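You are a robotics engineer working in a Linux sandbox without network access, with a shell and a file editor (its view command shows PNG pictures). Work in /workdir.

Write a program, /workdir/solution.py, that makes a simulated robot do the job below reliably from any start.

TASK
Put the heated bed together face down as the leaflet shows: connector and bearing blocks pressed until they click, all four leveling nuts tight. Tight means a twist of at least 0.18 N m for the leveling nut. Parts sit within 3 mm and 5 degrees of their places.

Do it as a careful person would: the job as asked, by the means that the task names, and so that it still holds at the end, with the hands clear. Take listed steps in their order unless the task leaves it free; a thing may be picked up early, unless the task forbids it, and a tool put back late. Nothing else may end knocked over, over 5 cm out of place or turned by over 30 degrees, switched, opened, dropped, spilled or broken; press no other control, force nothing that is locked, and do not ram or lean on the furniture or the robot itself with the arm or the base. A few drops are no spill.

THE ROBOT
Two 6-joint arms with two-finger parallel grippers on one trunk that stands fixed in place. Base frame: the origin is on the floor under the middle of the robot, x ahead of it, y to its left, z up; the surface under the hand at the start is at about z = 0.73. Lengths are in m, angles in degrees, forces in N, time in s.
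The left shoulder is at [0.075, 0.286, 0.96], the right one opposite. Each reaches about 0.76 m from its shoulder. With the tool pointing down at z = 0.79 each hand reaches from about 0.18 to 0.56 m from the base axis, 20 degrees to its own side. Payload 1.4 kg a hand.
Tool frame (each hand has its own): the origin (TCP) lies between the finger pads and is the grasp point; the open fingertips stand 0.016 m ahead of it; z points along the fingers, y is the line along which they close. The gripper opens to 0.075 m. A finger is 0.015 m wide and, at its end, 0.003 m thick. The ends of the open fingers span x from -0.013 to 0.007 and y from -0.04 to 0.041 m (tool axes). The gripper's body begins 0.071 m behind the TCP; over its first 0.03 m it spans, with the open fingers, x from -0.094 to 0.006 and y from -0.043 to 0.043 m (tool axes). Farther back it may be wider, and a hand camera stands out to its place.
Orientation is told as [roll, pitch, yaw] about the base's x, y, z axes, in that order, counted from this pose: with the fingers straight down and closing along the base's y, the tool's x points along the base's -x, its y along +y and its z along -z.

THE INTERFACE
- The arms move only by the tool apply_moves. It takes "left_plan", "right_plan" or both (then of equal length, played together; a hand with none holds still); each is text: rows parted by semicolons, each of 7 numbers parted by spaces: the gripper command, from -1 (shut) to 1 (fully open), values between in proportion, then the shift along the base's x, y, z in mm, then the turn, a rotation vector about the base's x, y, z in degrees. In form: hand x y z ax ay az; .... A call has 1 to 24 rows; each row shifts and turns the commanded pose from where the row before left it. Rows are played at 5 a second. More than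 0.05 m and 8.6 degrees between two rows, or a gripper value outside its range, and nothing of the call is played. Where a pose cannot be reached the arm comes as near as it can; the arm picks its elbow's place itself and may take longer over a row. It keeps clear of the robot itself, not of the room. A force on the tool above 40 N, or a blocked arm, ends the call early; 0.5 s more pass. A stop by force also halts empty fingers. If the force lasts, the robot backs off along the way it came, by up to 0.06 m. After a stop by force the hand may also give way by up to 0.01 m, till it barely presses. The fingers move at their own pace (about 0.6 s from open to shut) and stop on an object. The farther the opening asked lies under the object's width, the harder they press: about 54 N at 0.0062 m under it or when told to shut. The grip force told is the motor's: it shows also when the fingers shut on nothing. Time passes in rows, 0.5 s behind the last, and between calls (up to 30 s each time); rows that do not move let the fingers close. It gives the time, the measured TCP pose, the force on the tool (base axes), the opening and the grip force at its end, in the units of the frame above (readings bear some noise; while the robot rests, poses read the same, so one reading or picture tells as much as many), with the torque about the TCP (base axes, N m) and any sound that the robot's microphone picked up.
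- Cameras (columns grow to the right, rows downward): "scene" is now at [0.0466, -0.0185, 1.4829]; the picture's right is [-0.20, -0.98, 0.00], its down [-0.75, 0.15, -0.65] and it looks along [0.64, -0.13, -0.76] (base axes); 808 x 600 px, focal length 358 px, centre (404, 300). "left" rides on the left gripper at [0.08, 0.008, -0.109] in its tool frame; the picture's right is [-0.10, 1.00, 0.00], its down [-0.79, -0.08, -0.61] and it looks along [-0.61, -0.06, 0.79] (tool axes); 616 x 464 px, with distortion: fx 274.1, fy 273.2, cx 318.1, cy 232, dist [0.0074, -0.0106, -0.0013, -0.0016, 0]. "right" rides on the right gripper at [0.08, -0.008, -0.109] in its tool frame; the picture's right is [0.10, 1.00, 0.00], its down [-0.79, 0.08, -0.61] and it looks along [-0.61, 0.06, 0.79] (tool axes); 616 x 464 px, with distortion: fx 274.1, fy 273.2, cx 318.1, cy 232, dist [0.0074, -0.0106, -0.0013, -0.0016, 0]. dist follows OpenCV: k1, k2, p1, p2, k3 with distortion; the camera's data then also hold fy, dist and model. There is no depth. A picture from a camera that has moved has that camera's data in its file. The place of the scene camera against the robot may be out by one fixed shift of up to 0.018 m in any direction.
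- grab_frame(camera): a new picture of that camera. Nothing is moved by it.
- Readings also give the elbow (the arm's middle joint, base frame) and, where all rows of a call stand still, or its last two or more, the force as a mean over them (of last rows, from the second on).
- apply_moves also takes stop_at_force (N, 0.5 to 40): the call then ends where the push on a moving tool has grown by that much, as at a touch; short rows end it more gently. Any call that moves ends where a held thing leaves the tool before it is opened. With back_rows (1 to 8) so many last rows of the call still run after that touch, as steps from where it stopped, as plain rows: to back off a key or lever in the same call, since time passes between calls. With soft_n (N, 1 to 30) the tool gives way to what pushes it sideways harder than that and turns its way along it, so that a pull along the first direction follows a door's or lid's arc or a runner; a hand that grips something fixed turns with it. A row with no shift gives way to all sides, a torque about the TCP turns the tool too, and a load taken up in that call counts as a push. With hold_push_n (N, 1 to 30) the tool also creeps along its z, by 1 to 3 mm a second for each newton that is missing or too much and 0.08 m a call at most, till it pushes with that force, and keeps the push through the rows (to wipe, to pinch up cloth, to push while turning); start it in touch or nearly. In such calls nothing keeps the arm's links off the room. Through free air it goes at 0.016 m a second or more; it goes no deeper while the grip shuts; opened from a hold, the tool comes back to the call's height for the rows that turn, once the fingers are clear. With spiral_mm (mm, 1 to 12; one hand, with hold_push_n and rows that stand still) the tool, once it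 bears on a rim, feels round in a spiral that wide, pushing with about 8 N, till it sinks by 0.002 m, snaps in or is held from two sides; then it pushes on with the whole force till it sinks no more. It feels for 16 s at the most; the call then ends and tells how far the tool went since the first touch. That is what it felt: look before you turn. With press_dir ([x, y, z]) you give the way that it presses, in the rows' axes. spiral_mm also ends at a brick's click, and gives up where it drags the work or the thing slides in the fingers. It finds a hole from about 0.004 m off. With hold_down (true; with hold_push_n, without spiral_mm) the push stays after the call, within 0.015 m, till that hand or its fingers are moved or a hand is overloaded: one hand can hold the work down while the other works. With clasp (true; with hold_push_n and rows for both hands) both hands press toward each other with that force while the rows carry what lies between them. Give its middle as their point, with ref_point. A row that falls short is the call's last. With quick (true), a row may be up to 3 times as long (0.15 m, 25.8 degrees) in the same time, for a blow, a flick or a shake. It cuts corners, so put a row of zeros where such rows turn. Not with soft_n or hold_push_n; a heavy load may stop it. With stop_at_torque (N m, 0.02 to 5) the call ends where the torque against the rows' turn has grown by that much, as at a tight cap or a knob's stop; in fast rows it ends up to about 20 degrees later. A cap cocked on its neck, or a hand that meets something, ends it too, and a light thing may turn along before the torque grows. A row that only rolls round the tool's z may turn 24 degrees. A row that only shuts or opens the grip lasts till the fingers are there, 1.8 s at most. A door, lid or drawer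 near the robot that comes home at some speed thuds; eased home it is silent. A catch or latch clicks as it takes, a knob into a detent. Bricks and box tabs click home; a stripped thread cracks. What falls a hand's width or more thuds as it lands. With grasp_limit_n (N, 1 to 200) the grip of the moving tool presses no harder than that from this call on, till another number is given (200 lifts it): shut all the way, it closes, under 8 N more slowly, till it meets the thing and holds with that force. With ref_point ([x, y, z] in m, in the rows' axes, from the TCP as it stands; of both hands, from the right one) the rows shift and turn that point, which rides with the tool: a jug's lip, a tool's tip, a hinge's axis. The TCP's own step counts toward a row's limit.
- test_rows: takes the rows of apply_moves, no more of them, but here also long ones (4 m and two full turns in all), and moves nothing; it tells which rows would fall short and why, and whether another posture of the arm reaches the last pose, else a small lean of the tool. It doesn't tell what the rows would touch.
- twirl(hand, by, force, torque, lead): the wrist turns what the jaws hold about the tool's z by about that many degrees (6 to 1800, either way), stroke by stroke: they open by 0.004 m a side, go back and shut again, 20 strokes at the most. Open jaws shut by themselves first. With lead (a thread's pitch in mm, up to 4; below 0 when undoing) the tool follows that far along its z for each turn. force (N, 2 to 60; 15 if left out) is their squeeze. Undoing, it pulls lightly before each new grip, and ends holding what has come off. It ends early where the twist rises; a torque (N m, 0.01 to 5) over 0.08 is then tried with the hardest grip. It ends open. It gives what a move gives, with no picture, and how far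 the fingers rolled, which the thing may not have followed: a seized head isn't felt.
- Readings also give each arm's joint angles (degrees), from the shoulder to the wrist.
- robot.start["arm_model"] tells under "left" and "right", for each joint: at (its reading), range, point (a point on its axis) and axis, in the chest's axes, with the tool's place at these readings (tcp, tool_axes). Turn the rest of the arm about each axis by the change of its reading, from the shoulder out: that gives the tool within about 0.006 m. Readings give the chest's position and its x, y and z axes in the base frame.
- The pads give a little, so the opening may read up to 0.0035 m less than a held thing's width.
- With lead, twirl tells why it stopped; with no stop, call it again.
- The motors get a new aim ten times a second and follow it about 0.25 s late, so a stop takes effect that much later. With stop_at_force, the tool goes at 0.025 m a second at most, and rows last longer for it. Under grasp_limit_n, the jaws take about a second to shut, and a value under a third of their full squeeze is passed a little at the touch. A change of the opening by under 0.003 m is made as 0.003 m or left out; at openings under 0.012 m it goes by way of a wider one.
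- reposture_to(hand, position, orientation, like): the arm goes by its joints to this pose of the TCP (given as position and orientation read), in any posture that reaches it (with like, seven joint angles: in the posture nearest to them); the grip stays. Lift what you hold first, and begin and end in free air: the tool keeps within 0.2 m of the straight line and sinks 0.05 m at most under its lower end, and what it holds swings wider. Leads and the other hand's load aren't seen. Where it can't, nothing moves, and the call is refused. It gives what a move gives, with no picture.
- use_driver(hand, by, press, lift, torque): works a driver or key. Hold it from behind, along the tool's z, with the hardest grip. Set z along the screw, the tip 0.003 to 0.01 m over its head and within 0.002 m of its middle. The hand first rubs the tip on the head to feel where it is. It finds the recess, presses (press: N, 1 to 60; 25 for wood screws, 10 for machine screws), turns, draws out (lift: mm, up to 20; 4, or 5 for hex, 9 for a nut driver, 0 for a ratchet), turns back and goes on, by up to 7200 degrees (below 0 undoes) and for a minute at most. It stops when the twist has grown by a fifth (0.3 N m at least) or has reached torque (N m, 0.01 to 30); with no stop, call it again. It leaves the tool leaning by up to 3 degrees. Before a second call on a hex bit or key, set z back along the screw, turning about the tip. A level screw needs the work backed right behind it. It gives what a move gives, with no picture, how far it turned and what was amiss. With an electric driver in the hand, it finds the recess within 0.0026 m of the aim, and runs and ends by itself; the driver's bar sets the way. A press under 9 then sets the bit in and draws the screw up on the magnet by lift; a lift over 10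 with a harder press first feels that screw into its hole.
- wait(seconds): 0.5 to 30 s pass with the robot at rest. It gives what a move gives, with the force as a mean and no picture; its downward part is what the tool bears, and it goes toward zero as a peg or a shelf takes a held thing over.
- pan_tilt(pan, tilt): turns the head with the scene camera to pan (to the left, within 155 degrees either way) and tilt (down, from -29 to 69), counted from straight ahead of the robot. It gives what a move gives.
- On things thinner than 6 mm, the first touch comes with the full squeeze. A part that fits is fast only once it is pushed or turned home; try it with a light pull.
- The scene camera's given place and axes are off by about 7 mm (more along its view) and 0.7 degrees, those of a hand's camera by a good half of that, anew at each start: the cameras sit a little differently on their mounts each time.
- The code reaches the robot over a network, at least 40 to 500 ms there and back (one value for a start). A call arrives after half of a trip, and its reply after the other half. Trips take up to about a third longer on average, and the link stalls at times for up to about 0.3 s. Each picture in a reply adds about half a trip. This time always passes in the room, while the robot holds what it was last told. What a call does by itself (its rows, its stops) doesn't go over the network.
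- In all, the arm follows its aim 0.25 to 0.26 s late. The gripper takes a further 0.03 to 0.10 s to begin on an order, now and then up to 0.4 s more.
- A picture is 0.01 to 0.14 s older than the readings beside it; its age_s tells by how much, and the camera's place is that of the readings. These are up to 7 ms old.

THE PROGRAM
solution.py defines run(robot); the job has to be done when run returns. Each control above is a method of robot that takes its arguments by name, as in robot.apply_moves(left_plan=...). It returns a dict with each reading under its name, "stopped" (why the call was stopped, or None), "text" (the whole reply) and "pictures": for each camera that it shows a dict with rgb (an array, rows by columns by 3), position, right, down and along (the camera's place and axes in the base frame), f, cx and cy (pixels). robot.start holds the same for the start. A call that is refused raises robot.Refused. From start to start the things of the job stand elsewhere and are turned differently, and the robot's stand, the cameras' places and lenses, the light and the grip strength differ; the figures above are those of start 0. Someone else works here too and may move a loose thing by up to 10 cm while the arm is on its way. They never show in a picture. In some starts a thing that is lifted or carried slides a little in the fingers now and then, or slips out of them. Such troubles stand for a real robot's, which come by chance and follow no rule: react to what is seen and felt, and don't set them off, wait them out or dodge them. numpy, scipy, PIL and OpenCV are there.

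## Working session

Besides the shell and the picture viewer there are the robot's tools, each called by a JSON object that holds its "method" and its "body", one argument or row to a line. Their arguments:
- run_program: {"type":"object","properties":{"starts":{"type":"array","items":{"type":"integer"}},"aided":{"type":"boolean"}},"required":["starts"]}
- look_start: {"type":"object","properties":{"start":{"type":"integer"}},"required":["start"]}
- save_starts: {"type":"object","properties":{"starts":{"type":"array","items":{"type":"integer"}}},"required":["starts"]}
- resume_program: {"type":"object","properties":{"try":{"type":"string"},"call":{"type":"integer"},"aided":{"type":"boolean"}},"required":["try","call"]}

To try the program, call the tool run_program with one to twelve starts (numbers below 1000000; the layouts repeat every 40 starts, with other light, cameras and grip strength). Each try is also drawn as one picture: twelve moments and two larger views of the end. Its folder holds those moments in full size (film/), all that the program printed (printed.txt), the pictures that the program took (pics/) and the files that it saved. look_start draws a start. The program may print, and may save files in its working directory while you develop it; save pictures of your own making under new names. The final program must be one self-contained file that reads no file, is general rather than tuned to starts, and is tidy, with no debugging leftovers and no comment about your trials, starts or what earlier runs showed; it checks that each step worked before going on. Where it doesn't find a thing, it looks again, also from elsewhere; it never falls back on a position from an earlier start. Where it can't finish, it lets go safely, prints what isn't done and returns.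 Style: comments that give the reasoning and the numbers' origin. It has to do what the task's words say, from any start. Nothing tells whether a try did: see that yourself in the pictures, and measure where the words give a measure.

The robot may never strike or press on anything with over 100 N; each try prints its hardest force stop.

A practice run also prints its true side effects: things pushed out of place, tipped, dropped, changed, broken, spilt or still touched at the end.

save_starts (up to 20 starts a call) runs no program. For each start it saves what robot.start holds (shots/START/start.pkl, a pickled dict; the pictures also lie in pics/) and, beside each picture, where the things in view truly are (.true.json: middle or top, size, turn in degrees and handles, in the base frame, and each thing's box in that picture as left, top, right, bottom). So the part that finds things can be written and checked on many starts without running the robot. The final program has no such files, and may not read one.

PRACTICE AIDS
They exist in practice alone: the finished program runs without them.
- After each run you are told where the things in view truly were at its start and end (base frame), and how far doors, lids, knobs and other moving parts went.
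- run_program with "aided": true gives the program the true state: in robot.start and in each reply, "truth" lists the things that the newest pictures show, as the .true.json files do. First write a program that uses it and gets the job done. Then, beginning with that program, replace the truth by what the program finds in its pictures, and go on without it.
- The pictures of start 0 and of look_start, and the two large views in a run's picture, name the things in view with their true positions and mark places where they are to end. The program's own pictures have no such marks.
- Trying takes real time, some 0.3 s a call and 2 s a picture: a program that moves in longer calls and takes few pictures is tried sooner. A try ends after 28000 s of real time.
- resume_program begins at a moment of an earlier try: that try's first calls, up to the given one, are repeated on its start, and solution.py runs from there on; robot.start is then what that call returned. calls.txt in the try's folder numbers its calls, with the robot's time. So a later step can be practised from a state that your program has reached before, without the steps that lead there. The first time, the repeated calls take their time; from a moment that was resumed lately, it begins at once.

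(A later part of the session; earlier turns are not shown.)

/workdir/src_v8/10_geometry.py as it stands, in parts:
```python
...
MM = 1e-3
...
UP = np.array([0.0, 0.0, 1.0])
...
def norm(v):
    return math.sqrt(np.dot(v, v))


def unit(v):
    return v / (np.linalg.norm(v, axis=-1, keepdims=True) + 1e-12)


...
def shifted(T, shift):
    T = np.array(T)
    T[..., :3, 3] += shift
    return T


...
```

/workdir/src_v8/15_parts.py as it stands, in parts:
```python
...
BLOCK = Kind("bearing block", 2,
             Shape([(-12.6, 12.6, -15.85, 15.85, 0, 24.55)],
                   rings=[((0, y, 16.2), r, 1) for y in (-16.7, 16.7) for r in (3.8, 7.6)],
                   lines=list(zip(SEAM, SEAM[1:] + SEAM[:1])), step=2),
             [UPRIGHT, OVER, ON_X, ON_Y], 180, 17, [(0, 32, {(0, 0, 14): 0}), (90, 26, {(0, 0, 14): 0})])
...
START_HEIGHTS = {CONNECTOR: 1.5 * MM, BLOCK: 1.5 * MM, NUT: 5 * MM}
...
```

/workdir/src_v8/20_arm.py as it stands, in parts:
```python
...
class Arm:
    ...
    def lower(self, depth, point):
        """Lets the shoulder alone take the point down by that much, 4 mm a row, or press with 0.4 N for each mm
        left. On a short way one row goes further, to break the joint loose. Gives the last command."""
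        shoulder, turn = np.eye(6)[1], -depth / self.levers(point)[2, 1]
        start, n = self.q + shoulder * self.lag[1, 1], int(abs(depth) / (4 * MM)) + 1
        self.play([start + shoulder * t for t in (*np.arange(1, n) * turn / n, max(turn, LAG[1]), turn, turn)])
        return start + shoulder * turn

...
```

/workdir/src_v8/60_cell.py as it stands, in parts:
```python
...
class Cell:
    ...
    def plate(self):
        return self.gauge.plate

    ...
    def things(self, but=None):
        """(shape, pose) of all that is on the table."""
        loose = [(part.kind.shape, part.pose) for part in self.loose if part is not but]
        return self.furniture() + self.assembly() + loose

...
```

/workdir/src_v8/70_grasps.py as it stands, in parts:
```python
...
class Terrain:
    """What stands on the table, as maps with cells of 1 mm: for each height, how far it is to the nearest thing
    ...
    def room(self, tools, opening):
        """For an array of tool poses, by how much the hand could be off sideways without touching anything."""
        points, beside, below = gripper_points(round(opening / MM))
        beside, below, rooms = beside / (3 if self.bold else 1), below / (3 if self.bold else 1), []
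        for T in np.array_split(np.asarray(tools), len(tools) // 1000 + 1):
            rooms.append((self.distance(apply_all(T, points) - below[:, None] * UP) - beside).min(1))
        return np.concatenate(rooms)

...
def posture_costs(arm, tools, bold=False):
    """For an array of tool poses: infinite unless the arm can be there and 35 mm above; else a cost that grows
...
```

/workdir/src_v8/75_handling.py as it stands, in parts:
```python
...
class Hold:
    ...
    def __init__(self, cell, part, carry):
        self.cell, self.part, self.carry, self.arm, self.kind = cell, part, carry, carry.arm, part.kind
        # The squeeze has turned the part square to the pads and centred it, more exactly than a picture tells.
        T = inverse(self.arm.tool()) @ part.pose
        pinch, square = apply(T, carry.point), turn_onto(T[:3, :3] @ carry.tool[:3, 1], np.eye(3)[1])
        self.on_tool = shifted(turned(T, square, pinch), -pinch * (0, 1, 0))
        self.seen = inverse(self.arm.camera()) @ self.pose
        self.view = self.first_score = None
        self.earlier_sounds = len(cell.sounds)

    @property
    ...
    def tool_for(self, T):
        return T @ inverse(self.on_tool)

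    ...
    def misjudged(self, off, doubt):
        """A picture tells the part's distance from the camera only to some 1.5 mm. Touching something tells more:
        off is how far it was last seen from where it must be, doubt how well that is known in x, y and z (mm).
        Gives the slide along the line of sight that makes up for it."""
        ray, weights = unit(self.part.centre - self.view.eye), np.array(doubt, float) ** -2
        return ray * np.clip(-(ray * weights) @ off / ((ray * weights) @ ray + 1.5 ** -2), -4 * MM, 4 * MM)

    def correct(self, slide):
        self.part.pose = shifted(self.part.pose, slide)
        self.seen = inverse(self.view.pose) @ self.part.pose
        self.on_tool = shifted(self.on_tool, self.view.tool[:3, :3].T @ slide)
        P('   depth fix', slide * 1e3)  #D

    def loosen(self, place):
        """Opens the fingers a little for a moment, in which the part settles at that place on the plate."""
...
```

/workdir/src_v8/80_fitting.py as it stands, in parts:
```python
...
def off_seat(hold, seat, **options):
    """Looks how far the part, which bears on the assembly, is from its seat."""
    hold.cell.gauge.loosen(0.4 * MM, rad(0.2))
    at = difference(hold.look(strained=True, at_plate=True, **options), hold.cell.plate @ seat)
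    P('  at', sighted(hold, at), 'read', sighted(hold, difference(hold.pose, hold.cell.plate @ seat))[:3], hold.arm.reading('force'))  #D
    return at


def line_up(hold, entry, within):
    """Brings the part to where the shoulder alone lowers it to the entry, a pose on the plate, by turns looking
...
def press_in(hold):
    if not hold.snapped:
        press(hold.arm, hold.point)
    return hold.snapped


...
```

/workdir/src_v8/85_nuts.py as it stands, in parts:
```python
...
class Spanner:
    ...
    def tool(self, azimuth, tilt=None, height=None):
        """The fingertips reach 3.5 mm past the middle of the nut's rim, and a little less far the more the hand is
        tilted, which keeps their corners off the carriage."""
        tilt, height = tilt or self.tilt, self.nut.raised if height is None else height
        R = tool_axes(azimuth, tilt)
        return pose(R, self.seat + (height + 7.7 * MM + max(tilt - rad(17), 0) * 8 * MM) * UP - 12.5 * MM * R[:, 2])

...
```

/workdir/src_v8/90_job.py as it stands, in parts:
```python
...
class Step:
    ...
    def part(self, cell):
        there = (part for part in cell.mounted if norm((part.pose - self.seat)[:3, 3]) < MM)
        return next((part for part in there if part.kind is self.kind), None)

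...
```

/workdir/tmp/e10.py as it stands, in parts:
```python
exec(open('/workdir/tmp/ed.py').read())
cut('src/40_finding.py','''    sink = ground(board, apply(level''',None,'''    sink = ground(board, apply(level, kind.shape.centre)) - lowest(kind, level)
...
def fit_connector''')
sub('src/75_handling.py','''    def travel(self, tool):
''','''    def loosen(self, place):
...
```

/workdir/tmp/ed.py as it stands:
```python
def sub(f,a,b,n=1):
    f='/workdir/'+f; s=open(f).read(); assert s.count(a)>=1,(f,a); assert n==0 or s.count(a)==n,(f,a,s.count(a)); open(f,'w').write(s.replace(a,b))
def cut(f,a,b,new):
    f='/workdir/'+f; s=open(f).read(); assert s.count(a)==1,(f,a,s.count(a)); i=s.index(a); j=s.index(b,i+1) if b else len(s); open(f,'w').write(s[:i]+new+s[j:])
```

```bash
cd /workdir && cat src/80_fitting.py src/85_nuts.py
```

```text
# ---------------------------------------------------------------------------
# Putting a part on. The holes are at most half a mm wider than their pegs, and
# cameras and pulses are good to about one; the pegs' round tips and a search
# make up the rest.
# ---------------------------------------------------------------------------

# Where to try, in steps along and across the camera's line of sight. A single picture tells least along it.
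SEARCH = [(0, 0), (0, 0), (1, 0), (-1, 0), (0.5, 0.8), (0.5, -0.8), (-0.5, 0.8), (-0.5, -0.8), (2, 0), (-2, 0), (0, 0)]


def off_seat(hold, seat, **options):
    """Looks how far the part, which bears on the assembly, is from its seat."""
    hold.cell.gauge.loosen(0.4 * MM, rad(0.2))
    at = difference(hold.look(strained=True, at_plate=True, **options), hold.cell.plate @ seat)
    P('  at', sighted(hold, at), 'read', sighted(hold, difference(hold.pose, hold.cell.plate @ seat))[:3], hold.arm.reading('force'))  #D
    return at


def line_up(hold, entry, within):
    """Brings the part to where the shoulder alone lowers it to the entry, a pose on the plate, by turns looking
    and pulsing. within: the allowed miss across (mm), in lean and in turn (degrees). Gives how high it hangs."""
    cell, arm, within = hold.cell, hold.arm, np.r_[within[0] * MM, rad(within[1:])]
    short = (cell.plate @ entry)[2, 3] + 5 * MM - hold.pose[2, 3]
    if short > 2 * MM:
        hold.lift(short)
    if arm.adrift:
        arm.anchor(arm.q)
    for attempt in range(7):
        hold.look(slid=not attempt, at_plate=True)
        if hold.view.on_plate is None and attempt > 2:
            raise Trouble("the bed plate is no longer where it was")
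        target = cell.plate @ entry
        tool = hold.tool_for(target)
        if not attempt and not hold.suits(tool, Terrain(cell.things())):
            raise Trouble(f"the {hold.kind.name} has shifted too far in the fingers")
        shoulder, gap = arm.levers(hold.point)[:, 1], difference(target, hold.pose)
        miss = shoulder * gap[2] / shoulder[2] - gap
        # After three rounds, anything will do from where the search still has a chance.
        allowed, sunken = (1.3 * within, 0) if attempt < 3 else (within + np.r_[2 * MM, rad([2, 1.5])], 2.5 * MM)
        near = np.array([norm(miss[:2]), norm(miss[3:5]), abs(miss[5])]) < allowed
        if near.all() and -8 * MM < gap[2] < sunken and hold.view.on_plate is not None:
            P('  try', hold.arm.reply['time'], 'looks', attempt + 1, 'miss', sighted(hold, miss), 'height', -gap[2] * 1e3)  #D
            return -gap[2]
        if attempt in (0, 1, 3, 4) and (not near[1] or norm(gap[:3]) > 25 * MM):
            # A glide strays by up to a centimetre, so it keeps well above the pegs.
            if -gap[2] < 10 * MM:
                hold.lift(gap[2] + 14 * MM)
            straight(arm, hold.tool_for(moved(target, shoulder * 14 * MM / shoulder[2])), 5 * MM)
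        arm.aim(tool, hold.point, within, (1.5 * MM, 6 * MM), 7)
    raise Trouble(f"the hand does not get the {hold.kind.name} over its place")


def start_on(hold, seat, entry, deep, pitch, within, twist=0):
    """Lowers the part here and there over its seat, and yields each time that it has gone on. All in mm and degrees.
    entry: how high over its seat it meets the peg. deep: how far it has sunk from there once it has found the way.
    pitch: the step of the search. within: as in line_up. twist: of the wobble."""
    arm, entry, deep = hold.arm, entry * MM, deep * MM
    along = hold.cell.plate[:3, :3].T @ unit((hold.pose - arm.camera())[:3, 3] * (1, 1, 0))
    for i, (ahead, aside) in enumerate(np.array(SEARCH) * pitch * MM):
        height = line_up(hold, shifted(seat, ahead * along + aside * np.cross(UP, along) + entry * UP), within)
        command = arm.lower(height + deep + 7 * MM, hold.point)  # presses with 3 to 5 N
        for size in rad([1.2, 2.5]):
            if hold.pose[2, 3] > (hold.cell.plate @ seat)[2, 3] + entry - deep - 2 * MM:
                arm.wobble(command, size, rad(twist) + size / 2)
        if hold.snapped:
            yield
        at = off_seat(hold, seat)[:3]
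        slide = hold.misjudged(at, (0.8, 0.8, np.inf))  # supposing that it is on the peg
        if norm(at[:2]) < 5 * MM and at[2] + slide[2] < entry - deep:
            hold.correct(slide)
            yield
        elif norm(at[:2]) < 5 * MM and i == 0 and at[2] > entry - 0.7 * deep:
            hold.correct(hold.misjudged(at - entry * UP, (np.inf, np.inf, 1)))
    raise Trouble(f"the {hold.kind.name} does not go on")


def slide_home(hold, seat):
    """Down the stud, 12 mm at a time, and at last 3 mm more than is left, which presses with about 2 N."""
    height = hold.part.pose[2, 3] - (hold.cell.plate @ seat)[2, 3]
    while height > 14 * MM:
        hold.lift(-12 * MM)
        height = min(off_seat(hold, seat, slid=True)[2], height - 6 * MM)
    hold.lift(-height - 3 * MM)


def press(arm, point):
    """Bears straight down at a point of the tool, harder and harder until something is heard. Beyond some 28 N the
    robot soon takes the arm for blocked and eases off, so the last two pushes are only brief ones."""
    start, earlier = arm.q, len(arm.sounds)
    for force in (10, 16, 22, 28, 34, 41):
        command = start + arm.strain(-force * UP, point)
        going = arm.play([start + arm.strain((3 - force) * UP, point), command, command])
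        P('  press', force, going, arm.reading('force'), deg(arm.q - start), arm.sounds[earlier:])  #D
        if arm.sounds[earlier:] or (not going and "blocked" not in arm.reply["stopped"]):
            break
    if going:
        arm.play([arm.q + share * (command - arm.q) for share in (0.6, 0.3, 0)])


def press_in(hold):
    if not hold.snapped:
        press(hold.arm, hold.point)
    return hold.snapped


# The studs' round tips end 31 mm over the plate and bear from about 29.5 mm; the relief's pin and the socket are
# 7 mm high, the carriage's pins 6 mm.

def fit_relief(hold, seat):
    """Onto the stud, then turned about that until the second hole meets its pin."""
    next(start_on(hold, seat, 29.5, 5, 1.6, (0.6, 2, 1.5)))
    next(start_on(hold, seat, 7, 3, 0, (3, 3, 1.2), 3))
    slide_home(hold, seat)


def fit_spacer(hold, seat):
    next(start_on(hold, seat, 29.5 - seat[2, 3] / MM, 5, 1.6, (0.6, 2, 30)))
    slide_home(hold, seat)


def fit_carriage(hold, seat):
    next(start_on(hold, seat, 12, 4, 1.2, (0.6, 1.5, 0.5)))
    slide_home(hold, seat)


def fit_block(hold, seat):
    hold.arm.set_opening(0, HARDEST)
    for _ in start_on(hold, seat, 6, 2, 1, (0.5, 1.5, 1.5), 1):
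        if press_in(hold):
            return
        at = off_seat(hold, seat, slid=True)[:3]
        if at[2] > 3 * MM:  # it has only stood on the pins' tops
            hold.correct(hold.misjudged(at - 6 * MM * UP, (np.inf, np.inf, 1)))
            continue
        # It is on its pins, but held so askew that its edge bears on the carriage. Loosened, it rights itself.
        hold.loosen(shifted(seat, START_HEIGHTS[BLOCK] * UP))
        if press_in(hold):
            return


def fit_connector(hold, seat):
    """The plug (16 x 9) has 0.4 mm to spare in the socket and no chamfer, so set down flat it only rests on the rim.
    Tipped, one corner dips 1 mm into the opening from anywhere within 3 mm. That corner is drawn into the
    socket's, where the plug sinks; then it is set upright and pressed."""
    cell, arm, tries = hold.cell, hold.arm, []
    arm.set_opening(0, HARDEST)
    terrain = Terrain(cell.things())
    for corner in np.array([(x, y, 0) for x in (-1, 1) for y in (-1, 1)]):
        tipped = pose(rot(rad([-9 * corner[1], 6 * corner[0], 0])), (corner * (5.2, 1.7, 0) + 6 * UP) * MM)
        entry = seat @ tipped @ pose(p=-corner * (8, 4.5, 0) * MM)
        tool = hold.tool_for(cell.plate @ entry)
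        if hold.suits(shifted(tool, -4 * MM * UP), terrain):
            tries.append((min(posture_costs(arm, tool[None])[0], 99), entry, seat[:3, :3] @ unit(corner)))
    for _, entry, towards in sorted(tries, key=lambda t: t[0])[:3] * 2:
        arm.lower(line_up(hold, entry, (0.9, 2, 1)) + 4 * MM, hold.point)
        touching, start = off_seat(hold, seat)[2], arm.q
        for side, down in ((2.5, 2), (4.5, 2.5), (3.5, 7)):  # N; the plate begins to slide at about 5 N
            arm.wobble(start + arm.strain(side * cell.plate[:3, :3] @ towards - down * UP, hold.point), 0, rad(2))
            off_seat(hold, seat)  #D
        at = off_seat(hold, seat, slid=True)
        if at[2] < max(touching - 2 * MM, 4 * MM) and norm(at[:2]) < 4 * MM:
            upright = [moved(arm.tool() @ pose(p=hold.point), -t * at * (0, 0, 0, 1, 1, 0)) for t in eased(6)]
            down = arm.spring(-6 * UP, hold.point)
            arm.glide([arm.reach(T @ pose(p=-hold.point)) + down for T in upright])
            off_seat(hold, seat, slid=True)  #D
            if press_in(hold):
                return
    raise Trouble("the connector does not go in")


def seated(kind, seat):
    """The entry for a part that has just been put on."""
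    part = Part(kind, seat)
    part.raised = START_HEIGHTS.get(kind, 0.0)
    return part


def put_on(hold, seat, fit):
    """Carries the part to its seat on the plate, fits it and lets go. Gives its entry among the mounted."""
    cell = hold.cell
    pegs = max(seat[2, 3] + 7 * MM, 31 * MM * (hold.kind is not CONNECTOR))
    hold.travel(hold.tool_for(shifted(cell.plate @ seat, (pegs - seat[2, 3] + 17 * MM) * UP)))
    part = seated(hold.kind, seat)
    try:
        fit(hold, seat)
    except Trouble:
        if not hold.snapped:
            raise
    if hold.snapped:
        part.raised, part.tight = 0.0, True
    cell.mounted.append(part)
    hold.let_go()
    cell.gauge.loosen(1 * MM, rad(0.5))
    return part


def press_home(cell, part):
    """Presses a connector or block that may be sitting loose in its place, with the shut fingertips."""
    def top():
        return apply(cell.plate @ part.pose, part.kind.shape.corners[:, 2].max() * UP)

    terrain, arm = Terrain(cell.things()), cell.use(cell.nearer_arm(top()))
    axes = [tool_axes(bearing(arm, top()) + a, b) for a in rad(range(-90, 91, 15)) for b in rad(range(0, 31, 6))]
    tools = np.array([pose(R, top() + 4 * MM * UP - R @ TIPS) for R in axes])
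    R = axes[(posture_costs(arm, tools) + 9 * (terrain.room(tools, 0) < 2 * MM)).argmin()]
    arm.set_opening(0, HARDEST)
    travel(arm, arm.reach(pose(R, top() + 18 * MM * UP - R @ TIPS)), exact=True)
    if cell.look(arm, at_plate=True).on_plate is None:
        raise Trouble("the bed plate is no longer where it was")
    T = pose(R, top() - R @ TIPS)
    arm.aim(T, TIPS, (1.2 * MM, rad(3), rad(10)), (4 * MM, 9 * MM))
    arm.lower(3 * MM - arm.gap(T, TIPS)[2], TIPS)
    press(arm, TIPS)
    rise(arm, 35 * MM)
    part.raised, part.tight = 0.0, True


def in_place(cell, part, views=()):
    """Whether a mounted part shows at its seat, within the 3 mm and 5 degrees of the task, in one of these
    pictures or else in one of two more."""
    views, kind = list(views), part.kind
    for i in range(len(views) + 2):
        if i == len(views):
            centre = apply(cell.plate, part.centre)
            views.append(cell.look_at(cell.nearer_arm(centre), centre, views))
        seat = shifted(cell.plate @ part.pose, part.raised * UP)
        sight = Sight(views[i], kind, cell.assembly(but=part))
        T, score = refine([sight], seat, spread((0.5, 0.5, 2), (1.5, 1.5, 2)), reaches=(5, 4, 3, 2, 1.5))
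        off = difference(T, seat)
        P('  in place?', kind.name, score, mmdeg(off), views[i].on_plate, truth_gap(cell, Part(kind, seat))); shot(views[i], kind, T, f'in {score:.2f}')  #D
        if views[i].on_plate is not None and score > FITS:
            if norm(off[:3]) < 2.5 * MM and norm(off[3:6 if kind.period else 5]) < rad(4):
                return True
    if all(view.on_plate is None for view in views[-2:]):
        raise Trouble("the bed plate is no longer where it was")
    return False


# ---------------------------------------------------------------------------
# The nuts: six turns of 0.8 mm, then tight. The tool's roll axis passes 44 mm
# beside the fingertips, so a turn of the upright hand takes the whole arm along,
# whose friction drags the plate about. Tilted by 15 degrees, the wrist stays over
# the nut, and only its soft joints move.
# ---------------------------------------------------------------------------

NUT_WIDTH, STROKE_OPENING, THREAD_LENGTH = 38 * MM, 48 * MM, START_HEIGHTS[NUT]
TIGHT = 0.30  # N m over the wrist's own friction; the task asks 0.18, and the reading is good to about 0.05


def turn_about(arm, centre, angle, drop, **options):
    """Turns the tool about the vertical through the centre, lowering it at once by drop, as far as the arm
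    reaches. False if it was stopped."""
    start, way = arm.tool(), [arm.q]
    for t in eased(int(abs(angle) / rad(6.7)) + 1):
        q = arm.solve(shifted(turned(start, rot_z(angle * t), centre), -drop * min(1, 4 * t) * UP), -RESERVE)
        if q is None:
            break
        way.append(q)
    return arm.glide(way[1:] or way, **options)


def fit_nut(hold, seat):
    """Onto the stud's tip, and a first turn in the grip that carried it, so that it stays when that opens."""
    next(start_on(hold, seat, 10, 2.5, 1.6, (0.6, 1.5, 30)))
    arm, centre = hold.arm, (hold.cell.plate @ seat)[:3, 3]
    turns = -rad(np.arange(0, 46, 5))
    rooms = Terrain(hold.cell.things()).room([turned(arm.tool(), rot_z(a), centre) for a in turns], NUT_WIDTH)
    turn_about(arm, centre, turns[max(np.cumprod(rooms > MM).sum() - 1, 0)], 3 * MM)


class Spanner:
    """A hand that works a mounted nut by strokes, each from the azimuth first down to last."""

    def __init__(self, cell, nut):
        self.cell, self.nut, self.terrain = cell, nut, Terrain(cell.things())
        best = (np.inf,)
        for arm, tilt in itertools.product(cell.arms.values(), rad([12, 17, 22, 27, 33])):
            azimuths = bearing(arm, self.seat) + rad(np.arange(-150, 151, 5))
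            tools = np.array([self.tool(azimuth, tilt, 0) for azimuth in azimuths])
            room = self.terrain.room(tools, STROKE_OPENING)
            costs = np.where(room > 1.5 * MM, posture_costs(arm, tools) + 2 * np.exp(-room / (3 * MM)), np.inf)
            for last, n in itertools.product(range(len(costs)), range(6, 38, 2)):
                if last + n < len(costs):
                    cost = costs[last:last + n + 1].max() + 60 / n + ((tilt - rad(16)) / rad(12)) ** 2
                    best = min(best, (cost, arm, tilt, azimuths[last + n], azimuths[last]), key=lambda b: b[0])
        if not np.isfinite(best[0]):
            raise Trouble("no hand has room to turn the leveling nut")
        _, self.arm, self.tilt, self.first, self.last = best
        self.friction = []  # the twist that was read at the ends of free strokes
        P('  spanner', self.arm.side, best[0], 'tilt', deg(self.tilt), 'az', deg(self.first - bearing(self.arm, self.seat)), deg(self.last - bearing(self.arm, self.seat)))  #D

    @property
    def seat(self):
        return apply(self.cell.plate, self.nut.pose[:3, 3])

    def tool(self, azimuth, tilt=None, height=None):
        """The fingertips reach 3.5 mm past the middle of the nut's rim, and a little less far the more the hand is
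        tilted, which keeps their corners off the carriage."""
        tilt, height = tilt or self.tilt, self.nut.raised if height is None else height
        R = tool_axes(azimuth, tilt)
        return pose(R, self.seat + (height + 7.7 * MM + max(tilt - rad(17), 0) * 8 * MM) * UP - 12.5 * MM * R[:, 2])

    def azimuth(self):
        ahead = heading(self.arm.tool() @ pose(POINTING_DOWN))
        middle = (self.first + self.last) / 2
        return middle + (ahead - middle + np.pi) % (2 * np.pi) - np.pi

    def look(self):
        """Measures the plate, which a stroke may have pushed, and how high the nut still is."""
        cell, nut = self.cell, self.nut
        cell.gauge.loosen(1.5 * MM, rad(1.5))
        view = cell.look(self.arm, at_plate=True)
        seat = cell.plate @ nut.pose
        sight = Sight(view, NUT, cell.assembly(but=nut))
        expected = shifted(seat, nut.raised * UP)
        T, score = refine([sight], expected, spread((0.3, 0.3, 1), 0.5), reaches=(6, 4, 3, 2, 1.5))
        P('  nut', self.arm.reply['time'], score, view.on_plate, mmdeg(difference(T, seat)), 'gap', mmdeg(self.arm.gap(self.tool(self.azimuth()), TCP))[:3], truth_gap(cell, Part(NUT, seat))); shot(view, NUT, T, f'{score:.2f} {view.on_plate}')  #D
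        if view.on_plate is None or score < 0.25:
            raise Trouble("the leveling nut or the plate is not where it should be")
        nut.raised = float(np.clip(T[2, 3] - seat[2, 3], 0, THREAD_LENGTH + MM))

    def approach(self, azimuth):
        self.cell.use(self.arm).set_opening(STROKE_OPENING, 12)
        hover_over(self.arm, self.terrain, self.tool(azimuth), STROKE_OPENING, 14 * MM)
        self.look()
        descend(self.arm, self.tool(azimuth), 4 * MM)

    def grip_at(self, azimuth, squeeze):
        """Goes round the nut with open fingers, and takes hold of it."""
        arm, start = self.arm, self.azimuth()
        arm.anchor(arm.q)  # long turns leave the robot's command a few tenths of a mm off each time
        shares = eased(int(abs(azimuth - start) / rad(7)) + 1)
        arm.glide([arm.reach(self.tool(start + (azimuth - start) * t)) for t in shares])
        self.look()
        arm.aim(self.tool(azimuth), TCP, (2 * MM, rad(3), rad(15)), (-1 * MM, 1.5 * MM), 4)
        arm.set_opening(0, squeeze)
        if not grips_it(arm, NUT_WIDTH):
            raise Trouble("the fingers did not get hold of the leveling nut")

    def stroke(self):
        """Turns the nut on in a light grip. False if it met resistance."""
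        arm = self.arm
        self.grip_at(self.first, 12)
        free = turn_about(arm, self.seat, self.last - self.azimuth(), 1.5 * MM, stop_at_torque=0.12)
        P('  stroke', free, deg(self.azimuth() - self.last), arm.reading('force'), arm.reading('wrist_torque'))  #D
        if free:
            self.friction.append(arm.reading("wrist_torque")[2])
        arm.set_opening(STROKE_OPENING)
        return free

    def undo(self):
        """A stroke the other way, for a nut that has begun askew."""
        self.grip_at(self.last, FIRM)
        turn_about(self.arm, self.seat, self.first - self.azimuth(), 0)
        self.arm.set_opening(STROKE_OPENING)

    def tighten(self):
        """Turns on, bearing down with 10 N so that the plate does not turn along, until the twist is enough.
        That rises by about 0.012 N m a degree, and no step goes over half the way. False if the stroke ends first."""
        arm, friction = self.arm, np.clip(np.median(self.friction or [0.1]), 0.04, 0.12)
        self.look()
        settle(arm, self.tool(self.azimuth()))
        arm.set_opening(0, FIRM)
        start, angle, tight = arm.tool(), rad(8), 0
        down, end = arm.strain(-10 * UP, apply(inverse(start), self.seat)), self.azimuth() - self.last + rad(10)
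        while tight < 2 and angle < end:  # a single reading may be noise
            q = arm.solve(turned(start, rot_z(-angle), self.seat), -RESERVE)
            if q is None or not arm.play([q + down] * 2) or not grips_it(arm, NUT_WIDTH):
                break
            P('  twist', deg(angle), deg(difference(arm.tool(), start)[5]), arm.reading('force'), arm.reading('wrist_torque'), friction)  #D
            lacking = friction + TIGHT - arm.reading("wrist_torque")[2]
            tight += lacking < 0
            angle += rad(np.clip(lacking / 0.03, 2, 8))
        arm.play([arm.q + down / 2, arm.q])
        arm.set_opening(STROKE_OPENING, 12)
        return tight == 2


def screw_down(cell, nut):
    spanner, binds = Spanner(cell, nut), 0
    spanner.approach(spanner.first)
    for _ in range(int(12 * 2 * np.pi / (spanner.first - spanner.last))):  # twice the turns that the thread takes
        if spanner.stroke():
            binds = 0
            continue
        binds += 1
        rise(spanner.arm, 20 * MM)
        spanner.approach(spanner.first)
        if nut.raised < THREAD_LENGTH / 2 and spanner.tighten():
            nut.raised, nut.tight = 0.0, True
            rise(spanner.arm, 35 * MM)
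            cell.gauge.loosen(2 * MM, rad(2))
            return
        if nut.raised > THREAD_LENGTH / 2 and binds % 3 == 0:
            spanner.undo()
            spanner.undo()
    raise Trouble("the leveling nut does not get tight")
```

```bash
cd /workdir && cat src/88_near.py src/90_job.py; cat tmp/rl.py; cat tmp/ed.py
```

```text
# ---------------------------------------------------------------------------
# Bringing the plate near. Its studs have to be within 0.53 m of an arm's base for
# the hand to turn about them; if they are not, it is drawn closer on the board.
# ---------------------------------------------------------------------------

PLATE_CORNERS = np.array([(x, y, 0) for x in (-75, 75) for y in (-75, 75)]) * MM
WORK_POINTS = np.array([(x, y, 0) for x, y in (*STUDS, SOCKET)]) * MM


def awkwardness(T, board):
    """Grows as the studs get too far from the arms or too close to their stand; as they stand out over the board's
    edge, where pressing tips the plate; and as the plate leaves the middle, where either arm can bring parts."""
    points = apply(T, WORK_POINTS)
    far = np.min([np.linalg.norm((points - base)[:, :2], axis=1) for base in ARM_BASE.values()], axis=0)
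    out = (np.abs(apply(inverse(board), points)[:, :2]) - BOARD_HALF).max(1)
    costs = np.logaddexp(0, (far - 0.515) / 0.008) + np.exp((0.33 - points[:, 0]) / 0.015)
    return (costs + np.logaddexp(0, out / 0.003 + 1)).sum() + 6 * abs(T[1, 3])


def swept(cell, goal):
    """The plate's poses on the way to the goal."""
    gap = difference(goal, cell.plate)
    return [moved(cell.plate, gap * t) for t in np.linspace(0, 1, int(norm(gap[:3]) / 0.03) + 3)[1:]]


def in_the_way(cell, goal):
    """The loose parts that the plate comes within 15 mm of; it swings a little as it is drawn."""
    places = [inverse(T) for T in swept(cell, goal)]
    outlines = [(part, apply(part.pose, part.kind.shape.corners)) for part in cell.loose]
    return [part for part, corners in outlines
            if any(np.abs(apply(T, corners)[:, :2]).max(1).min() < 90 * MM for T in places)]


def better_place(cell, stuck):
    """The best pose for the plate on the board, or None if it is not worth moving. stuck: parts that stay."""
    options, now = [], awkwardness(cell.plate, cell.board)
    for turn, x, y in itertools.product(rad(np.arange(-45, 46, 7.5)), np.arange(-28, 29, 2), np.arange(-8, 9)):
        T = pose(rot_z(turn) @ cell.plate[:3, :3], np.r_[apply(cell.board, (0.01 * x, 0.01 * y, 0))[:2], PLATE_Z])
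        if (np.abs(apply(inverse(cell.board) @ T, PLATE_CORNERS)[:, :2]) < BOARD_HALF + 8 * MM).all():
            effort = 1 + 4 * norm(T[:3, 3] - cell.plate[:3, 3]) + abs(turn)
            options.append((awkwardness(T, cell.board) + effort, T))
    best = (now, None)
    for cost, T in sorted(options, key=lambda option: option[0]):
        if cost < best[0]:
            parts = in_the_way(cell, T)
            if not any(part.kind is CARRIAGE or part in stuck for part in parts):
                best = min(best, (cost + 0.7 * len(parts), T), key=lambda b: b[0])
    P('better place', now, best[0], cell.plate[:3, 3] * 1e3, None if best[1] is None else mmdeg(difference(best[1], cell.plate)))  #D
    return best[1]


def drag_plate(cell, goal):
    """Takes the plate by a stud and draws it towards the goal, as far as one grip reaches. A stud in front is
    best, as the plate trails behind it; and its weight is borne best with the fingers closing towards its middle."""
    start, terrain, best = cell.plate, Terrain(cell.things()), (np.inf,)
    gap = difference(goal, start)
    axes = [tool_axes(azimuth, tilt) for azimuth in rad(range(0, 360, 15)) for tilt in rad(range(0, 40, 8))]
    for stud in np.array([(x, y, 19) for x, y in STUDS]) * MM:
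        grips = np.array([pose(R, stud - 6 * MM * R[:, 2]) for R in axes])
        outward = unit(stud * (1, 1, 0))
        costs = 1.5 * np.abs(grips[:, :3, 0] @ outward) - 1.5 * unit(gap[:3]) @ start[:3, :3] @ outward
        costs = np.where(terrain.room(start @ grips, 35 * MM) > 4 * MM, costs, np.inf)
        for arm, share in itertools.product(cell.arms.values(), (1, 0.7, 0.4)):
            postures = [posture_costs(arm, moved(start, gap * share * t) @ grips) for t in (0, 0.5, 1)]
            total = costs + 0.5 * np.max(postures, axis=0) + 8 * (1 - share)
            best = min(best, (total.min(), arm, grips[total.argmin()], share), key=lambda b: b[0])
    if not np.isfinite(best[0]):
        raise Trouble("no hand reaches a stud of the bed plate")
    _, arm, grip, share = best
    P('drag', best[0], arm.side, share, grip[:3, 3] * 1e3, deg(angle_between(grip[:3, 2], -UP)))  #D
    cell.use(arm).set_opening(35 * MM, LIGHT)
    hover_over(arm, terrain, start @ grip, 35 * MM, 30 * MM)
    if cell.look(arm, at_plate=True).on_plate is None:
        raise Trouble("the bed plate is no longer where it was")
    start = cell.plate
    descend(arm, start @ grip, terrain.room([start @ grip], 35 * MM)[0])
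    arm.set_opening(0)
    arm.set_opening(0, HARDEST)
    if arm.opening > 2 * MM:
        gap = gap * share + np.r_[9 * MM * unit(gap[:3]), 0, 0, 0]  # by so much the arm yields to the plate's drag
        n = int(max(norm(gap[:3]) / (5 * MM), abs(gap[5]) / rad(2))) + 2
        way = [shifted(moved(start, gap * t), 3 * MM * (t < 1) * UP) @ grip for t in eased(n)]
        arm.glide([arm.reach(T) for T in way])
        T = arm.tool() @ inverse(grip)
        cell.gauge.plate = pose(rot_z(heading(T)), (*T[:2, 3], PLATE_Z))
    P('  dragged', arm.opening * 1e3, arm.reading('force'), mmdeg(difference(cell.plate, goal)))  #D
    arm.set_opening(35 * MM)
    rise(arm, 35 * MM)
    cell.gauge.loosen(8 * MM, rad(6))
    cell.check_plate()


# ---------------------------------------------------------------------------
# The job, in the leaflet's order.
# ---------------------------------------------------------------------------

class Step:
    """One part and its seat on the plate (mm). lowest: how far below or above that the hand has to have room."""

    def __init__(self, kind, place, fit, lowest=0):
        self.kind, self.seat, self.fit, self.lowest = kind, pose(p=np.array(place) * MM), fit, lowest * MM

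    def part(self, cell):
        there = (part for part in cell.mounted if norm((part.pose - self.seat)[:3, 3]) < MM)
        return next((part for part in there if part.kind is self.kind), None)

    def done(self, cell):
        return self.part(cell) is not None and self.part(cell).tight


STEPS = [Step(RELIEF, (*STUDS[0], 0), fit_relief),
         Step(CONNECTOR, (*SOCKET, 0), fit_connector, -2),
         Step(SHORT_SPACER, (*STUDS[0], 5), fit_spacer),
         *(Step(TALL_SPACER, (*stud, 0), fit_spacer) for stud in STUDS[1:]),
         Step(CARRIAGE, (0, 0, 18), fit_carriage),
         *(Step(BLOCK, (x, 0, 22), fit_block, -2) for x in (-22, 22)),
         *(Step(NUT, (*stud, 22), fit_nut, 3) for stud in STUDS)]
SNAPPING, UNDER_CARRIAGE = (CONNECTOR, BLOCK), (RELIEF, SHORT_SPACER, TALL_SPACER)


def choose_carry(cell, step):
    """Of the loose parts of this kind the nearest that can go straight to the seat, else the cheapest.
    If other parts keep the hands from all of them, one of those is put aside."""
    seat, options = cell.plate @ step.seat, []
    goals = twins(step.kind, shifted(seat, step.lowest * UP))
    parts = sorted((p for p in cell.loose if p.kind is step.kind), key=lambda p: norm(p.centre - seat[:3, 3]))
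    for part in parts:
        with contextlib.suppress(Trouble):
            options.append((part, next_carry(cell, part, goals)))
            if options[-1][1].final and not options[-1][1].bold:
                return options[-1]
    if options:
        return min(options, key=lambda option: option[1].cost)
    for part in parts:
        others = sorted((p for p in cell.loose if p is not part), key=lambda p: norm(p.centre - part.centre))
        things = cell.furniture() + cell.assembly()
        for other in others[::-1] if within_grasp(cell, part, things, True) else ():
            if within_grasp(cell, part, things + [(other.kind.shape, other.pose)], True):
                things.append((other.kind.shape, other.pose))
                continue
            with contextlib.suppress(Trouble):
                return other, next_carry(cell, other, reserved=[(PLATE, pose(p=p.centre)) for p in (part, other)])
    raise Trouble(f"no grip brings the {step.kind.name} to its place" if parts else f"no {step.kind.name} is found")


def hemmed_in(cell, plate):
    """The loose parts that no hand could take any more when their turn comes, with the plate at this pose."""
    def built_before(kind):
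        last = max(i for i, step in enumerate(STEPS) if step.kind is kind)
        return [(PLATE, plate)] + [(step.kind.shape, plate @ step.seat) for step in STEPS[:last]]

    return [part for part in cell.loose if not within_grasp(cell, part, cell.furniture() + built_before(part.kind))
            and within_grasp(cell, part, cell.furniture(), True)]


def make_room(cell):
    """Brings the bare plate near, having put aside the parts that it would run into or shut off."""
    stuck = []
    for _ in range(14):
        goal = better_place(cell, stuck)
        way = [cell.plate] if goal is None else swept(cell, goal)
        parts = ([] if goal is None else in_the_way(cell, goal)) + hemmed_in(cell, way[-1])
        parts = [part for part in dict.fromkeys(parts) if part not in stuck and part.kind is not CARRIAGE]
        reserved = [(PLATE, T) for T in way] + [(step.kind.shape, way[-1] @ step.seat) for step in STEPS]
        if parts:
            try:
                carry = next_carry(cell, parts[0], reserved=reserved)
            except Trouble:
                stuck.append(parts[0])
                continue
            P('===== aside', parts[0].kind.name, carry.cost, carry.arm.side, parts[0].centre * 1e3, carry.goal[:3, 3] * 1e3)  #D
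            set_down(take(cell, parts[0], carry), carry.goal)
        elif goal is None:
            return
        else:
            drag_plate(cell, goal)


def mount(cell, step):
    for _ in range(6):
        part, carry = choose_carry(cell, step)
        P('=====', carry.arm.reply['time'], part.kind.name, 'final' * carry.final, 'cost', carry.cost, carry.arm.side, 'from', part.centre * 1e3, deg(angle_between(part.pose[:3, 2], UP)), 'to', carry.goal[:3, 3] * 1e3, deg(angle_between(carry.goal[:3, 2], UP)), 'tilts', *[deg(angle_between((T @ carry.tool)[:3, 2], -UP)) for T in (carry.start, carry.goal)], carry.tool[:3, 3] * 1e3, carry.width * 1e3, deg(carry.arm.joints(carry.goal @ carry.tool)).round())  #D
        planned_on = cell.plate
        hold = take(cell, part, carry)
        if carry.final:
            cell.begun.add(STEPS.index(step))
            seat = shifted(inverse(planned_on) @ carry.goal, -step.lowest * UP)
            return put_on(hold, seat, step.fit)
        set_down(hold, carry.goal)
    raise Trouble(f"the {step.kind.name} cannot be got into a grip that suits its place")


def do(cell, step):
    part = step.part(cell) or mount(cell, step)
    if part.kind is NUT:
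        screw_down(cell, part)
    elif part.kind in SNAPPING:
        if not part.tight:
            press_home(cell, part)
    elif not in_place(cell, part, [cell.look(cell.working, at_plate=True)]):
        raise Trouble(f"the {part.kind.name} did not stay in its place")
    else:
        part.tight = True


def free_hand(cell):
    """Gets the working hand clear. What it holds goes back to where it was taken from."""
    arm, hold = cell.working, cell.hold
    if arm is None:
        return
    if hold and grips_it(arm, hold.carry.width):
        rise(arm, 40 * MM)
        set_down(hold, hold.carry.start)
    cell.hold = None
    if arm.grip < -0.9:
        arm.set_opening(arm.opening + 12 * MM)
    rise(arm, 40 * MM)


def take_stock(cell):
    """After a mishap nothing is taken for granted: plate, mounted parts and loose parts are all looked at."""
    free_hand(cell)
    cell.check_plate()
    for step in (STEPS[i] for i in sorted(cell.begun)):
        part = step.part(cell)
        if part is None:  # one that is missing may have slipped out of the fingers right into its place
            part = seated(step.kind, step.seat)
            if missing(cell, step.kind) and in_place(cell, part):
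                cell.mounted.append(part)
            continue
        fast = part.kind in START_HEIGHTS and part.raised < START_HEIGHTS[part.kind] / 2
        hidden = part.kind in UNDER_CARRIAGE and not any(other.kind is CARRIAGE for other in cell.loose)
        if not fast and not hidden and not in_place(cell, part):
            cell.mounted.remove(part)
    survey(cell)


def assemble(cell):
    """Does whichever step comes first of those not done. A step may fail eight times before the job is given up."""
    failures, fresh = collections.Counter(), False
    while True:
        if "pop" in cell.sounds and cell.hold is None:  # something has come loose, and the sound does not tell what
            cell.sounds.clear()
            for part in cell.mounted:
                if part.kind in SNAPPING:
                    part.raised, part.tight, fresh = START_HEIGHTS[part.kind], False, False
        step = next((step for step in STEPS if not step.done(cell)), None)
        try:
            if not cell.calibrated:
                cell.calibrate()
                survey(cell)
            elif not fresh:
                take_stock(cell)
            fresh = True
            if not cell.mounted:
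                make_room(cell)
            step = next((step for step in STEPS if not step.done(cell)), None)
            if step is None:
                return
            checkpoint(cell, f'{STEPS.index(step):02d}')  #D
            do(cell, step)
        except (Trouble, cell.robot.Refused) as trouble:
            P('TROUBLE', trouble, cell.working and cell.working.reply['time'], where(trouble))  #D
            failures[step] += 1
            if failures[step] > 8:
                raise Trouble(str(trouble)) from trouble
            if cell.working:
                cell.mishaps.append((cell.working, cell.working.tool()))
            fresh = False


def run(robot):
    cell = Cell(robot)
    try:
        assemble(cell)
    except Trouble as trouble:
        print(f"Stopped, because {trouble}.")
        with contextlib.suppress(Trouble, robot.Refused):
            free_hand(cell)
    for arm in cell.arms.values():
        with contextlib.suppress(Trouble, robot.Refused):
            park(arm)
    left = collections.Counter(step.kind.name for step in STEPS if not step.done(cell))
    undone = ", ".join(f"{n} x {name}" for name, n in left.items())
    print(f"Not done: {undone}." if left else "The heated bed is together.")
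"""loading of runs: views with poses"""
import sys,glob,json,pickle,os
sys.path.insert(0,'/workdir/dev')
src=''.join(open(f).read() for f in sorted(glob.glob('/workdir/src/*.py')))
exec(''.join(l for l in src.splitlines(True) if not l.rstrip().endswith('#D'))); exec(open('/workdir/dev/tools.py').read())
def P(*a,file='log'):
    if file=='log': print(*[round(float(x),2) if isinstance(x,(float,np.floating)) else x for x in a])
def pic_files(run):
    calls=[int(l.split()[0]) for l in open(f'/workdir/runs/{run}/calls.txt') if 'grab_frame' in l]
    fs=sorted(glob.glob(f'/workdir/runs/{run}/pics/*.png'),key=lambda f:int(os.path.basename(f).split('_')[0])); fs=[f for f in fs if not os.path.basename(f).startswith('000')]
    return dict(zip(calls[-len(fs):],fs))
def read_view(f):
    p=json.load(open(f[:-4]+'.json')); p['rgb']=cv2.imread(f)[...,::-1].copy(); return View(p)
def looks(run,lo=0,hi=99999):
    arms=restore(None,sorted(glob.glob(f'/workdir/runs/{run}/c[01]*.pkl'))[-1]).arms
    fs=pic_files(run); f=open(f'/workdir/runs/{run}/looks.pkl','rb')
    while True:
        try: n,name,kind,T,vp,tool,op,side=pickle.load(f)
        except EOFError: return
        if lo<=n<=hi and n in fs:
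            v=read_view(fs[n]); v.pose,v.opening,v.call,v.name,v.kind,v.T,v.side=vp,op,n,name,named()[kind],T,side
            v.hand=inverse(arms[side].mount@moved(np.eye(4),arms[side].errors[MOUNT]))
            for s in (1,-1): v.cover(apply(v.tool,finger(op,s)*MM),3)
            yield v
def sub(f,a,b,n=1):
    f='/workdir/'+f; s=open(f).read(); assert s.count(a)>=1,(f,a); assert n==0 or s.count(a)==n,(f,a,s.count(a)); open(f,'w').write(s.replace(a,b))
def cut(f,a,b,new):
    f='/workdir/'+f; s=open(f).read(); assert s.count(a)==1,(f,a,s.count(a)); i=s.index(a); j=s.index(b,i+1) if b else len(s); open(f,'w').write(s[:i]+new+s[j:])
```

```bash
cd /workdir && cat > tmp/e11.py <<'EOF'
exec(open('/workdir/tmp/ed.py').read())
sub('src/75_handling.py','''        self.view = self.first_score = None
''','''        self.view = self.first_score = None
        self.felt = False  # whether a touch has told its distance from the camera
''')
sub('src/75_handling.py','''        """A picture tells the part's distance from the camera only to some 1.5 mm. Touching something tells more:
        off is how far it was last seen from where it must be, doubt how well that is known in x, y and z (mm).
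        Gives the slide along the line of sight that makes up for it."""
        ray, weights = unit(self.part.centre - self.view.eye), np.array(doubt, float) ** -2
        return ray * np.clip(-(ray * weights) @ off / ((ray * weights) @ ray + 1.5 ** -2), -4 * MM, 4 * MM)
''','''        """A picture tells the part's distance from the camera only to some 1.5 mm. Touching something tells more:
        off is how far it was last seen from where it must be, doubt how well that is known in x, y and z (mm).
        Gives the slide along the line of sight that makes up for it."""
        ray, weights = unit(self.part.centre - self.view.eye), np.array(doubt, float) ** -2
        prior = (0.5 if self.felt else 1.5) ** -2
        return ray * np.clip(-(ray * weights) @ off / ((ray * weights) @ ray + prior), -4 * MM, 4 * MM)
''')
sub('src/80_fitting.py','''def start_on(hold, seat, entry,''','''def feel_top(hold, seat, top):
    """For parts that sink only some 4 mm as they go on, which a picture alone does not tell for sure. Sets the part
    on the very top of its pegs, that many mm over its seat, 4.5 mm beside the holes: along the closing line, so
    that it does not swing in the fingers. Gives the height at which it is seen there, to compare later looks with."""
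    cell, terrain = hold.cell, Terrain(hold.cell.things())
    closing = cell.plate[:3, :3].T @ unit(hold.arm.tool()[:3, 1] * (1, 1, 0))
    places = [shifted(seat, (aside * closing + top * UP) * MM) for aside in (4.5, -4.5)]
    tools = [hold.tool_for(cell.plate @ T) for T in places]
    costs = np.minimum(posture_costs(hold.arm, np.array(tools)), 9) - 200 * terrain.room(tools, hold.carry.width)
    for _ in range(2):
        hold.arm.lower(line_up(hold, places[costs.argmin()], (1, 2, 3)) + 8 * MM, hold.point)
        at = off_seat(hold, seat)[:3]
        if hold.view.on_plate and 3 * MM < abs(at @ cell.plate[:3, :3] @ closing) < 6.5 * MM:
            slide = hold.misjudged(at - top * MM * UP, (np.inf, np.inf, 0.5))
            hold.correct(slide)
            hold.felt = True
            return (at + slide)[2] / MM
    return top


def start_on(hold, seat, entry,''')
sub('src/80_fitting.py','''        elif norm(at[:2]) < 5 * MM and i == 0 and at[2] > entry - 0.7 * deep:
''','''        elif norm(at[:2]) < 5 * MM and i == 0 and not hold.felt and at[2] > entry - 0.7 * deep:
''')
cut('src/80_fitting.py','''    for _ in start_on(hold, seat, 6, 2, 1, (0.5, 1.5, 1.5), 1):''','''def fit_connector''','''    for _ in start_on(hold, seat, feel_top(hold, seat, 6), 2, 1, (0.5, 1.5, 1.5), 1):
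        if press_in(hold):
            return
        at = off_seat(hold, seat, slid=True)[:3]
        if at[2] < 3 * MM and norm(at[:2]) < 1.5 * MM:
            # It is on its pins, but held so askew that its edge bears on the carriage. Loosened, it rights itself.
            hold.loosen(shifted(seat, START_HEIGHTS[BLOCK] * UP))
            if press_in(hold):
                return


''')
sub('src/85_nuts.py','next(start_on(hold, seat, 10, 2.5, 1.6, (0.6, 1.5, 30)))','next(start_on(hold, seat, feel_top(hold, seat, 9), 2.7, 1.6, (0.6, 1.5, 30)))')
sub('src/85_nuts.py','if view.on_plate is None or score < 0.25:','if score < (0.25 if view.on_plate else 0.5):')
EOF
python3 tmp/e11.py; grep -n "on_plate" runs/037_66/log.txt | head -3; grep -n "=====\|TROUBLE" runs/037_66/log.txt | cut -c1-150 | head -20; cat dev/tools.py | head -120
```

```text
# ---- development helpers (not part of the final program)
import pickle,time,os,sys,traceback
np.set_printoptions(precision=1,suppress=True,linewidth=250)
KEY={RELIEF:'relief',CONNECTOR:'connector',SHORT_SPACER:'short',TALL_SPACER:'tall',CARRIAGE:'carriage',BLOCK:'block',NUT:'nut'}
LOG={}; ROBOT=[None]; TRUE={}
def P(*a,file='log'):
    if file not in LOG: LOG[file]=open(file+'.txt','a')
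    print(*[round(float(x),2) if isinstance(x,(float,np.floating)) else x for x in a],file=LOG[file],flush=True)
def mmdeg(d): return np.r_[d[:3]*1e3,deg(d[3:])]
def where(e): return ' '.join(f.name for f in traceback.extract_tb(e.__traceback__))
def crop(v,p,size=.08,out=130):
    w=max(int(size/v.pixel_size(p)),8); c=v.project(p)
    return cv2.resize(cv2.getRectSubPix(v.rgb,(w,w),tuple(np.clip(c,0,[615,463]))),(out,out),interpolation=cv2.INTER_CUBIC).clip(0,255)[...,::-1].astype(np.uint8).copy(),c,out/w
NSHOT=[0]
def shot(v,kind,T,name,size=None,out=260):
    im,c,s=crop(v,apply(T,kind.shape.centre),size or max(.06,kind.shape.radius*2.6),out)
    for u in (Sight(v,kind).edges(T)[1]-c)*s+(out-1)/2: cv2.circle(im,tuple((u*16).round().astype(int)),8,(0,255,255),-1,cv2.LINE_AA,4)
    n=getattr(v,'call',0); NSHOT[0]+=1
    pickle.dump((n,name,kind.name,T,v.pose,None if v.hand is None else v.tool,getattr(v,'opening',None),getattr(getattr(v,'arm',None),'side',None)),open('looks.pkl','ab'))
    cv2.putText(im,f'{n} {name}',(2,12),0,.45,(255,255,255)); os.makedirs('s',exist_ok=True); cv2.imwrite(f's/{n:04d}_{NSHOT[0]%100:02d}.jpg',im)
def truth_gap(cell,part):
    r=ROBOT[0]; tag=f'#{r.calls}' if r else ''
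    tr=[t for t in (r.truth if r else []) if 'size' in t]
    for t in tr:
        if t['name']=='heated bed plate': TRUE['W']=pose(rot_z(rad(t['yaw'])),(*t['centre'][:2],PLATE_Z))
    tr=[t for t in tr if KEY[part.kind] in t['name']]
    if not tr or 'W' not in TRUE: return tag
    T=TRUE['W']@inverse(cell.plate)@part.pose; c=apply(T,part.kind.shape.centre); t=min(tr,key=lambda t:norm(c-t['centre']))
    per=deg(part.kind.period) or 1
    return f"{tag} TRUE-mine {(t['centre']-c)*1e3} tilt {t['tilt']} yaw {(t['yaw']-deg(heading(T))+per/2)%per-per/2:.0f}"
class Counted:
    def __init__(s,robot): s._r=robot; s.calls=0; s.start=s.start0=robot.start; s.Refused=robot.Refused; s.last=None; s.truth=[]; s.time=0
    def __getattr__(s,n):
        f=getattr(s._r,n)
        def g(**k):
            s.calls+=1; r=s.last=f(**k); s.time=r.get('time',s.time)
            if r.get('pictures') and 'truth' in r: s.truth=r['truth']
            t=[l for l in r['text'].split('\n') if not l.startswith(('left','right','time','chest','head','stops so'))]
            if (t or r['stopped']) and n!='grab_frame': P('TEXT',f'#{s.calls}',r.get('time'),n,t)
            return r
        return g
def named(): return {**{k.name:k for k in KINDS},**{'shape '+k.name:k.shape for k in KINDS},'rails':RAILS}
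class Pk(pickle.Pickler):
    def persistent_id(s,o):
        if isinstance(o,Counted): return 'robot'
        if isinstance(o,(Kind,Shape)): return next((n for n,k in named().items() if k is o),None)
        if isinstance(o,type) and globals().get(o.__name__) is o: return 'class '+o.__name__
    def reducer_override(s,o):
        if globals().get(type(o).__name__) is type(o) and not isinstance(o,type):
            import copyreg; return copyreg._reconstructor,(type(o),object,None),o.__dict__
        return NotImplemented
def save(robot,obj,name):
    with open(f'{name}.pkl','wb') as f: Pk(f).dump((robot.calls,robot.start0,obj))
    P('SAVED',name,'call',robot.calls,'cpu',time.process_time())
def checkpoint(cell,name): save(cell.robot,cell,f'c{name}_{cell.robot.calls}')
def restore(robot,path):
    class U(pickle.Unpickler):
        def persistent_load(s,i):
            if i=='robot': return robot
            if i.startswith('class '): return globals()[i[6:]]
            return named()[i]
    n,st,obj=U(open(path,'rb')).load()
    if robot is not None: robot.calls=n; robot.start=robot.start0=st
    if not hasattr(obj,'begun') and hasattr(obj,'mounted'): obj.begun=set(range(len(obj.mounted)))
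    return obj
def sighted(h,d):
    s=unit((h.pose[:3,3]-h.arm.camera()[:3,3])*(1,1,0)); A=np.array([s,np.cross(UP,s),UP]); return mmdeg(np.r_[A@d[:3],A@d[3:]])
def counted(robot):
    snap=Cell.snap
    def s2(c,arm):
        v=snap(c,arm); v.call=c.robot.calls; return v
    Cell.snap=s2; ROBOT[0]=Counted(robot); return ROBOT[0]grep: runs/037_66/log.txt: No such file or directory
grep: runs/037_66/log.txt: No such file or directory
```

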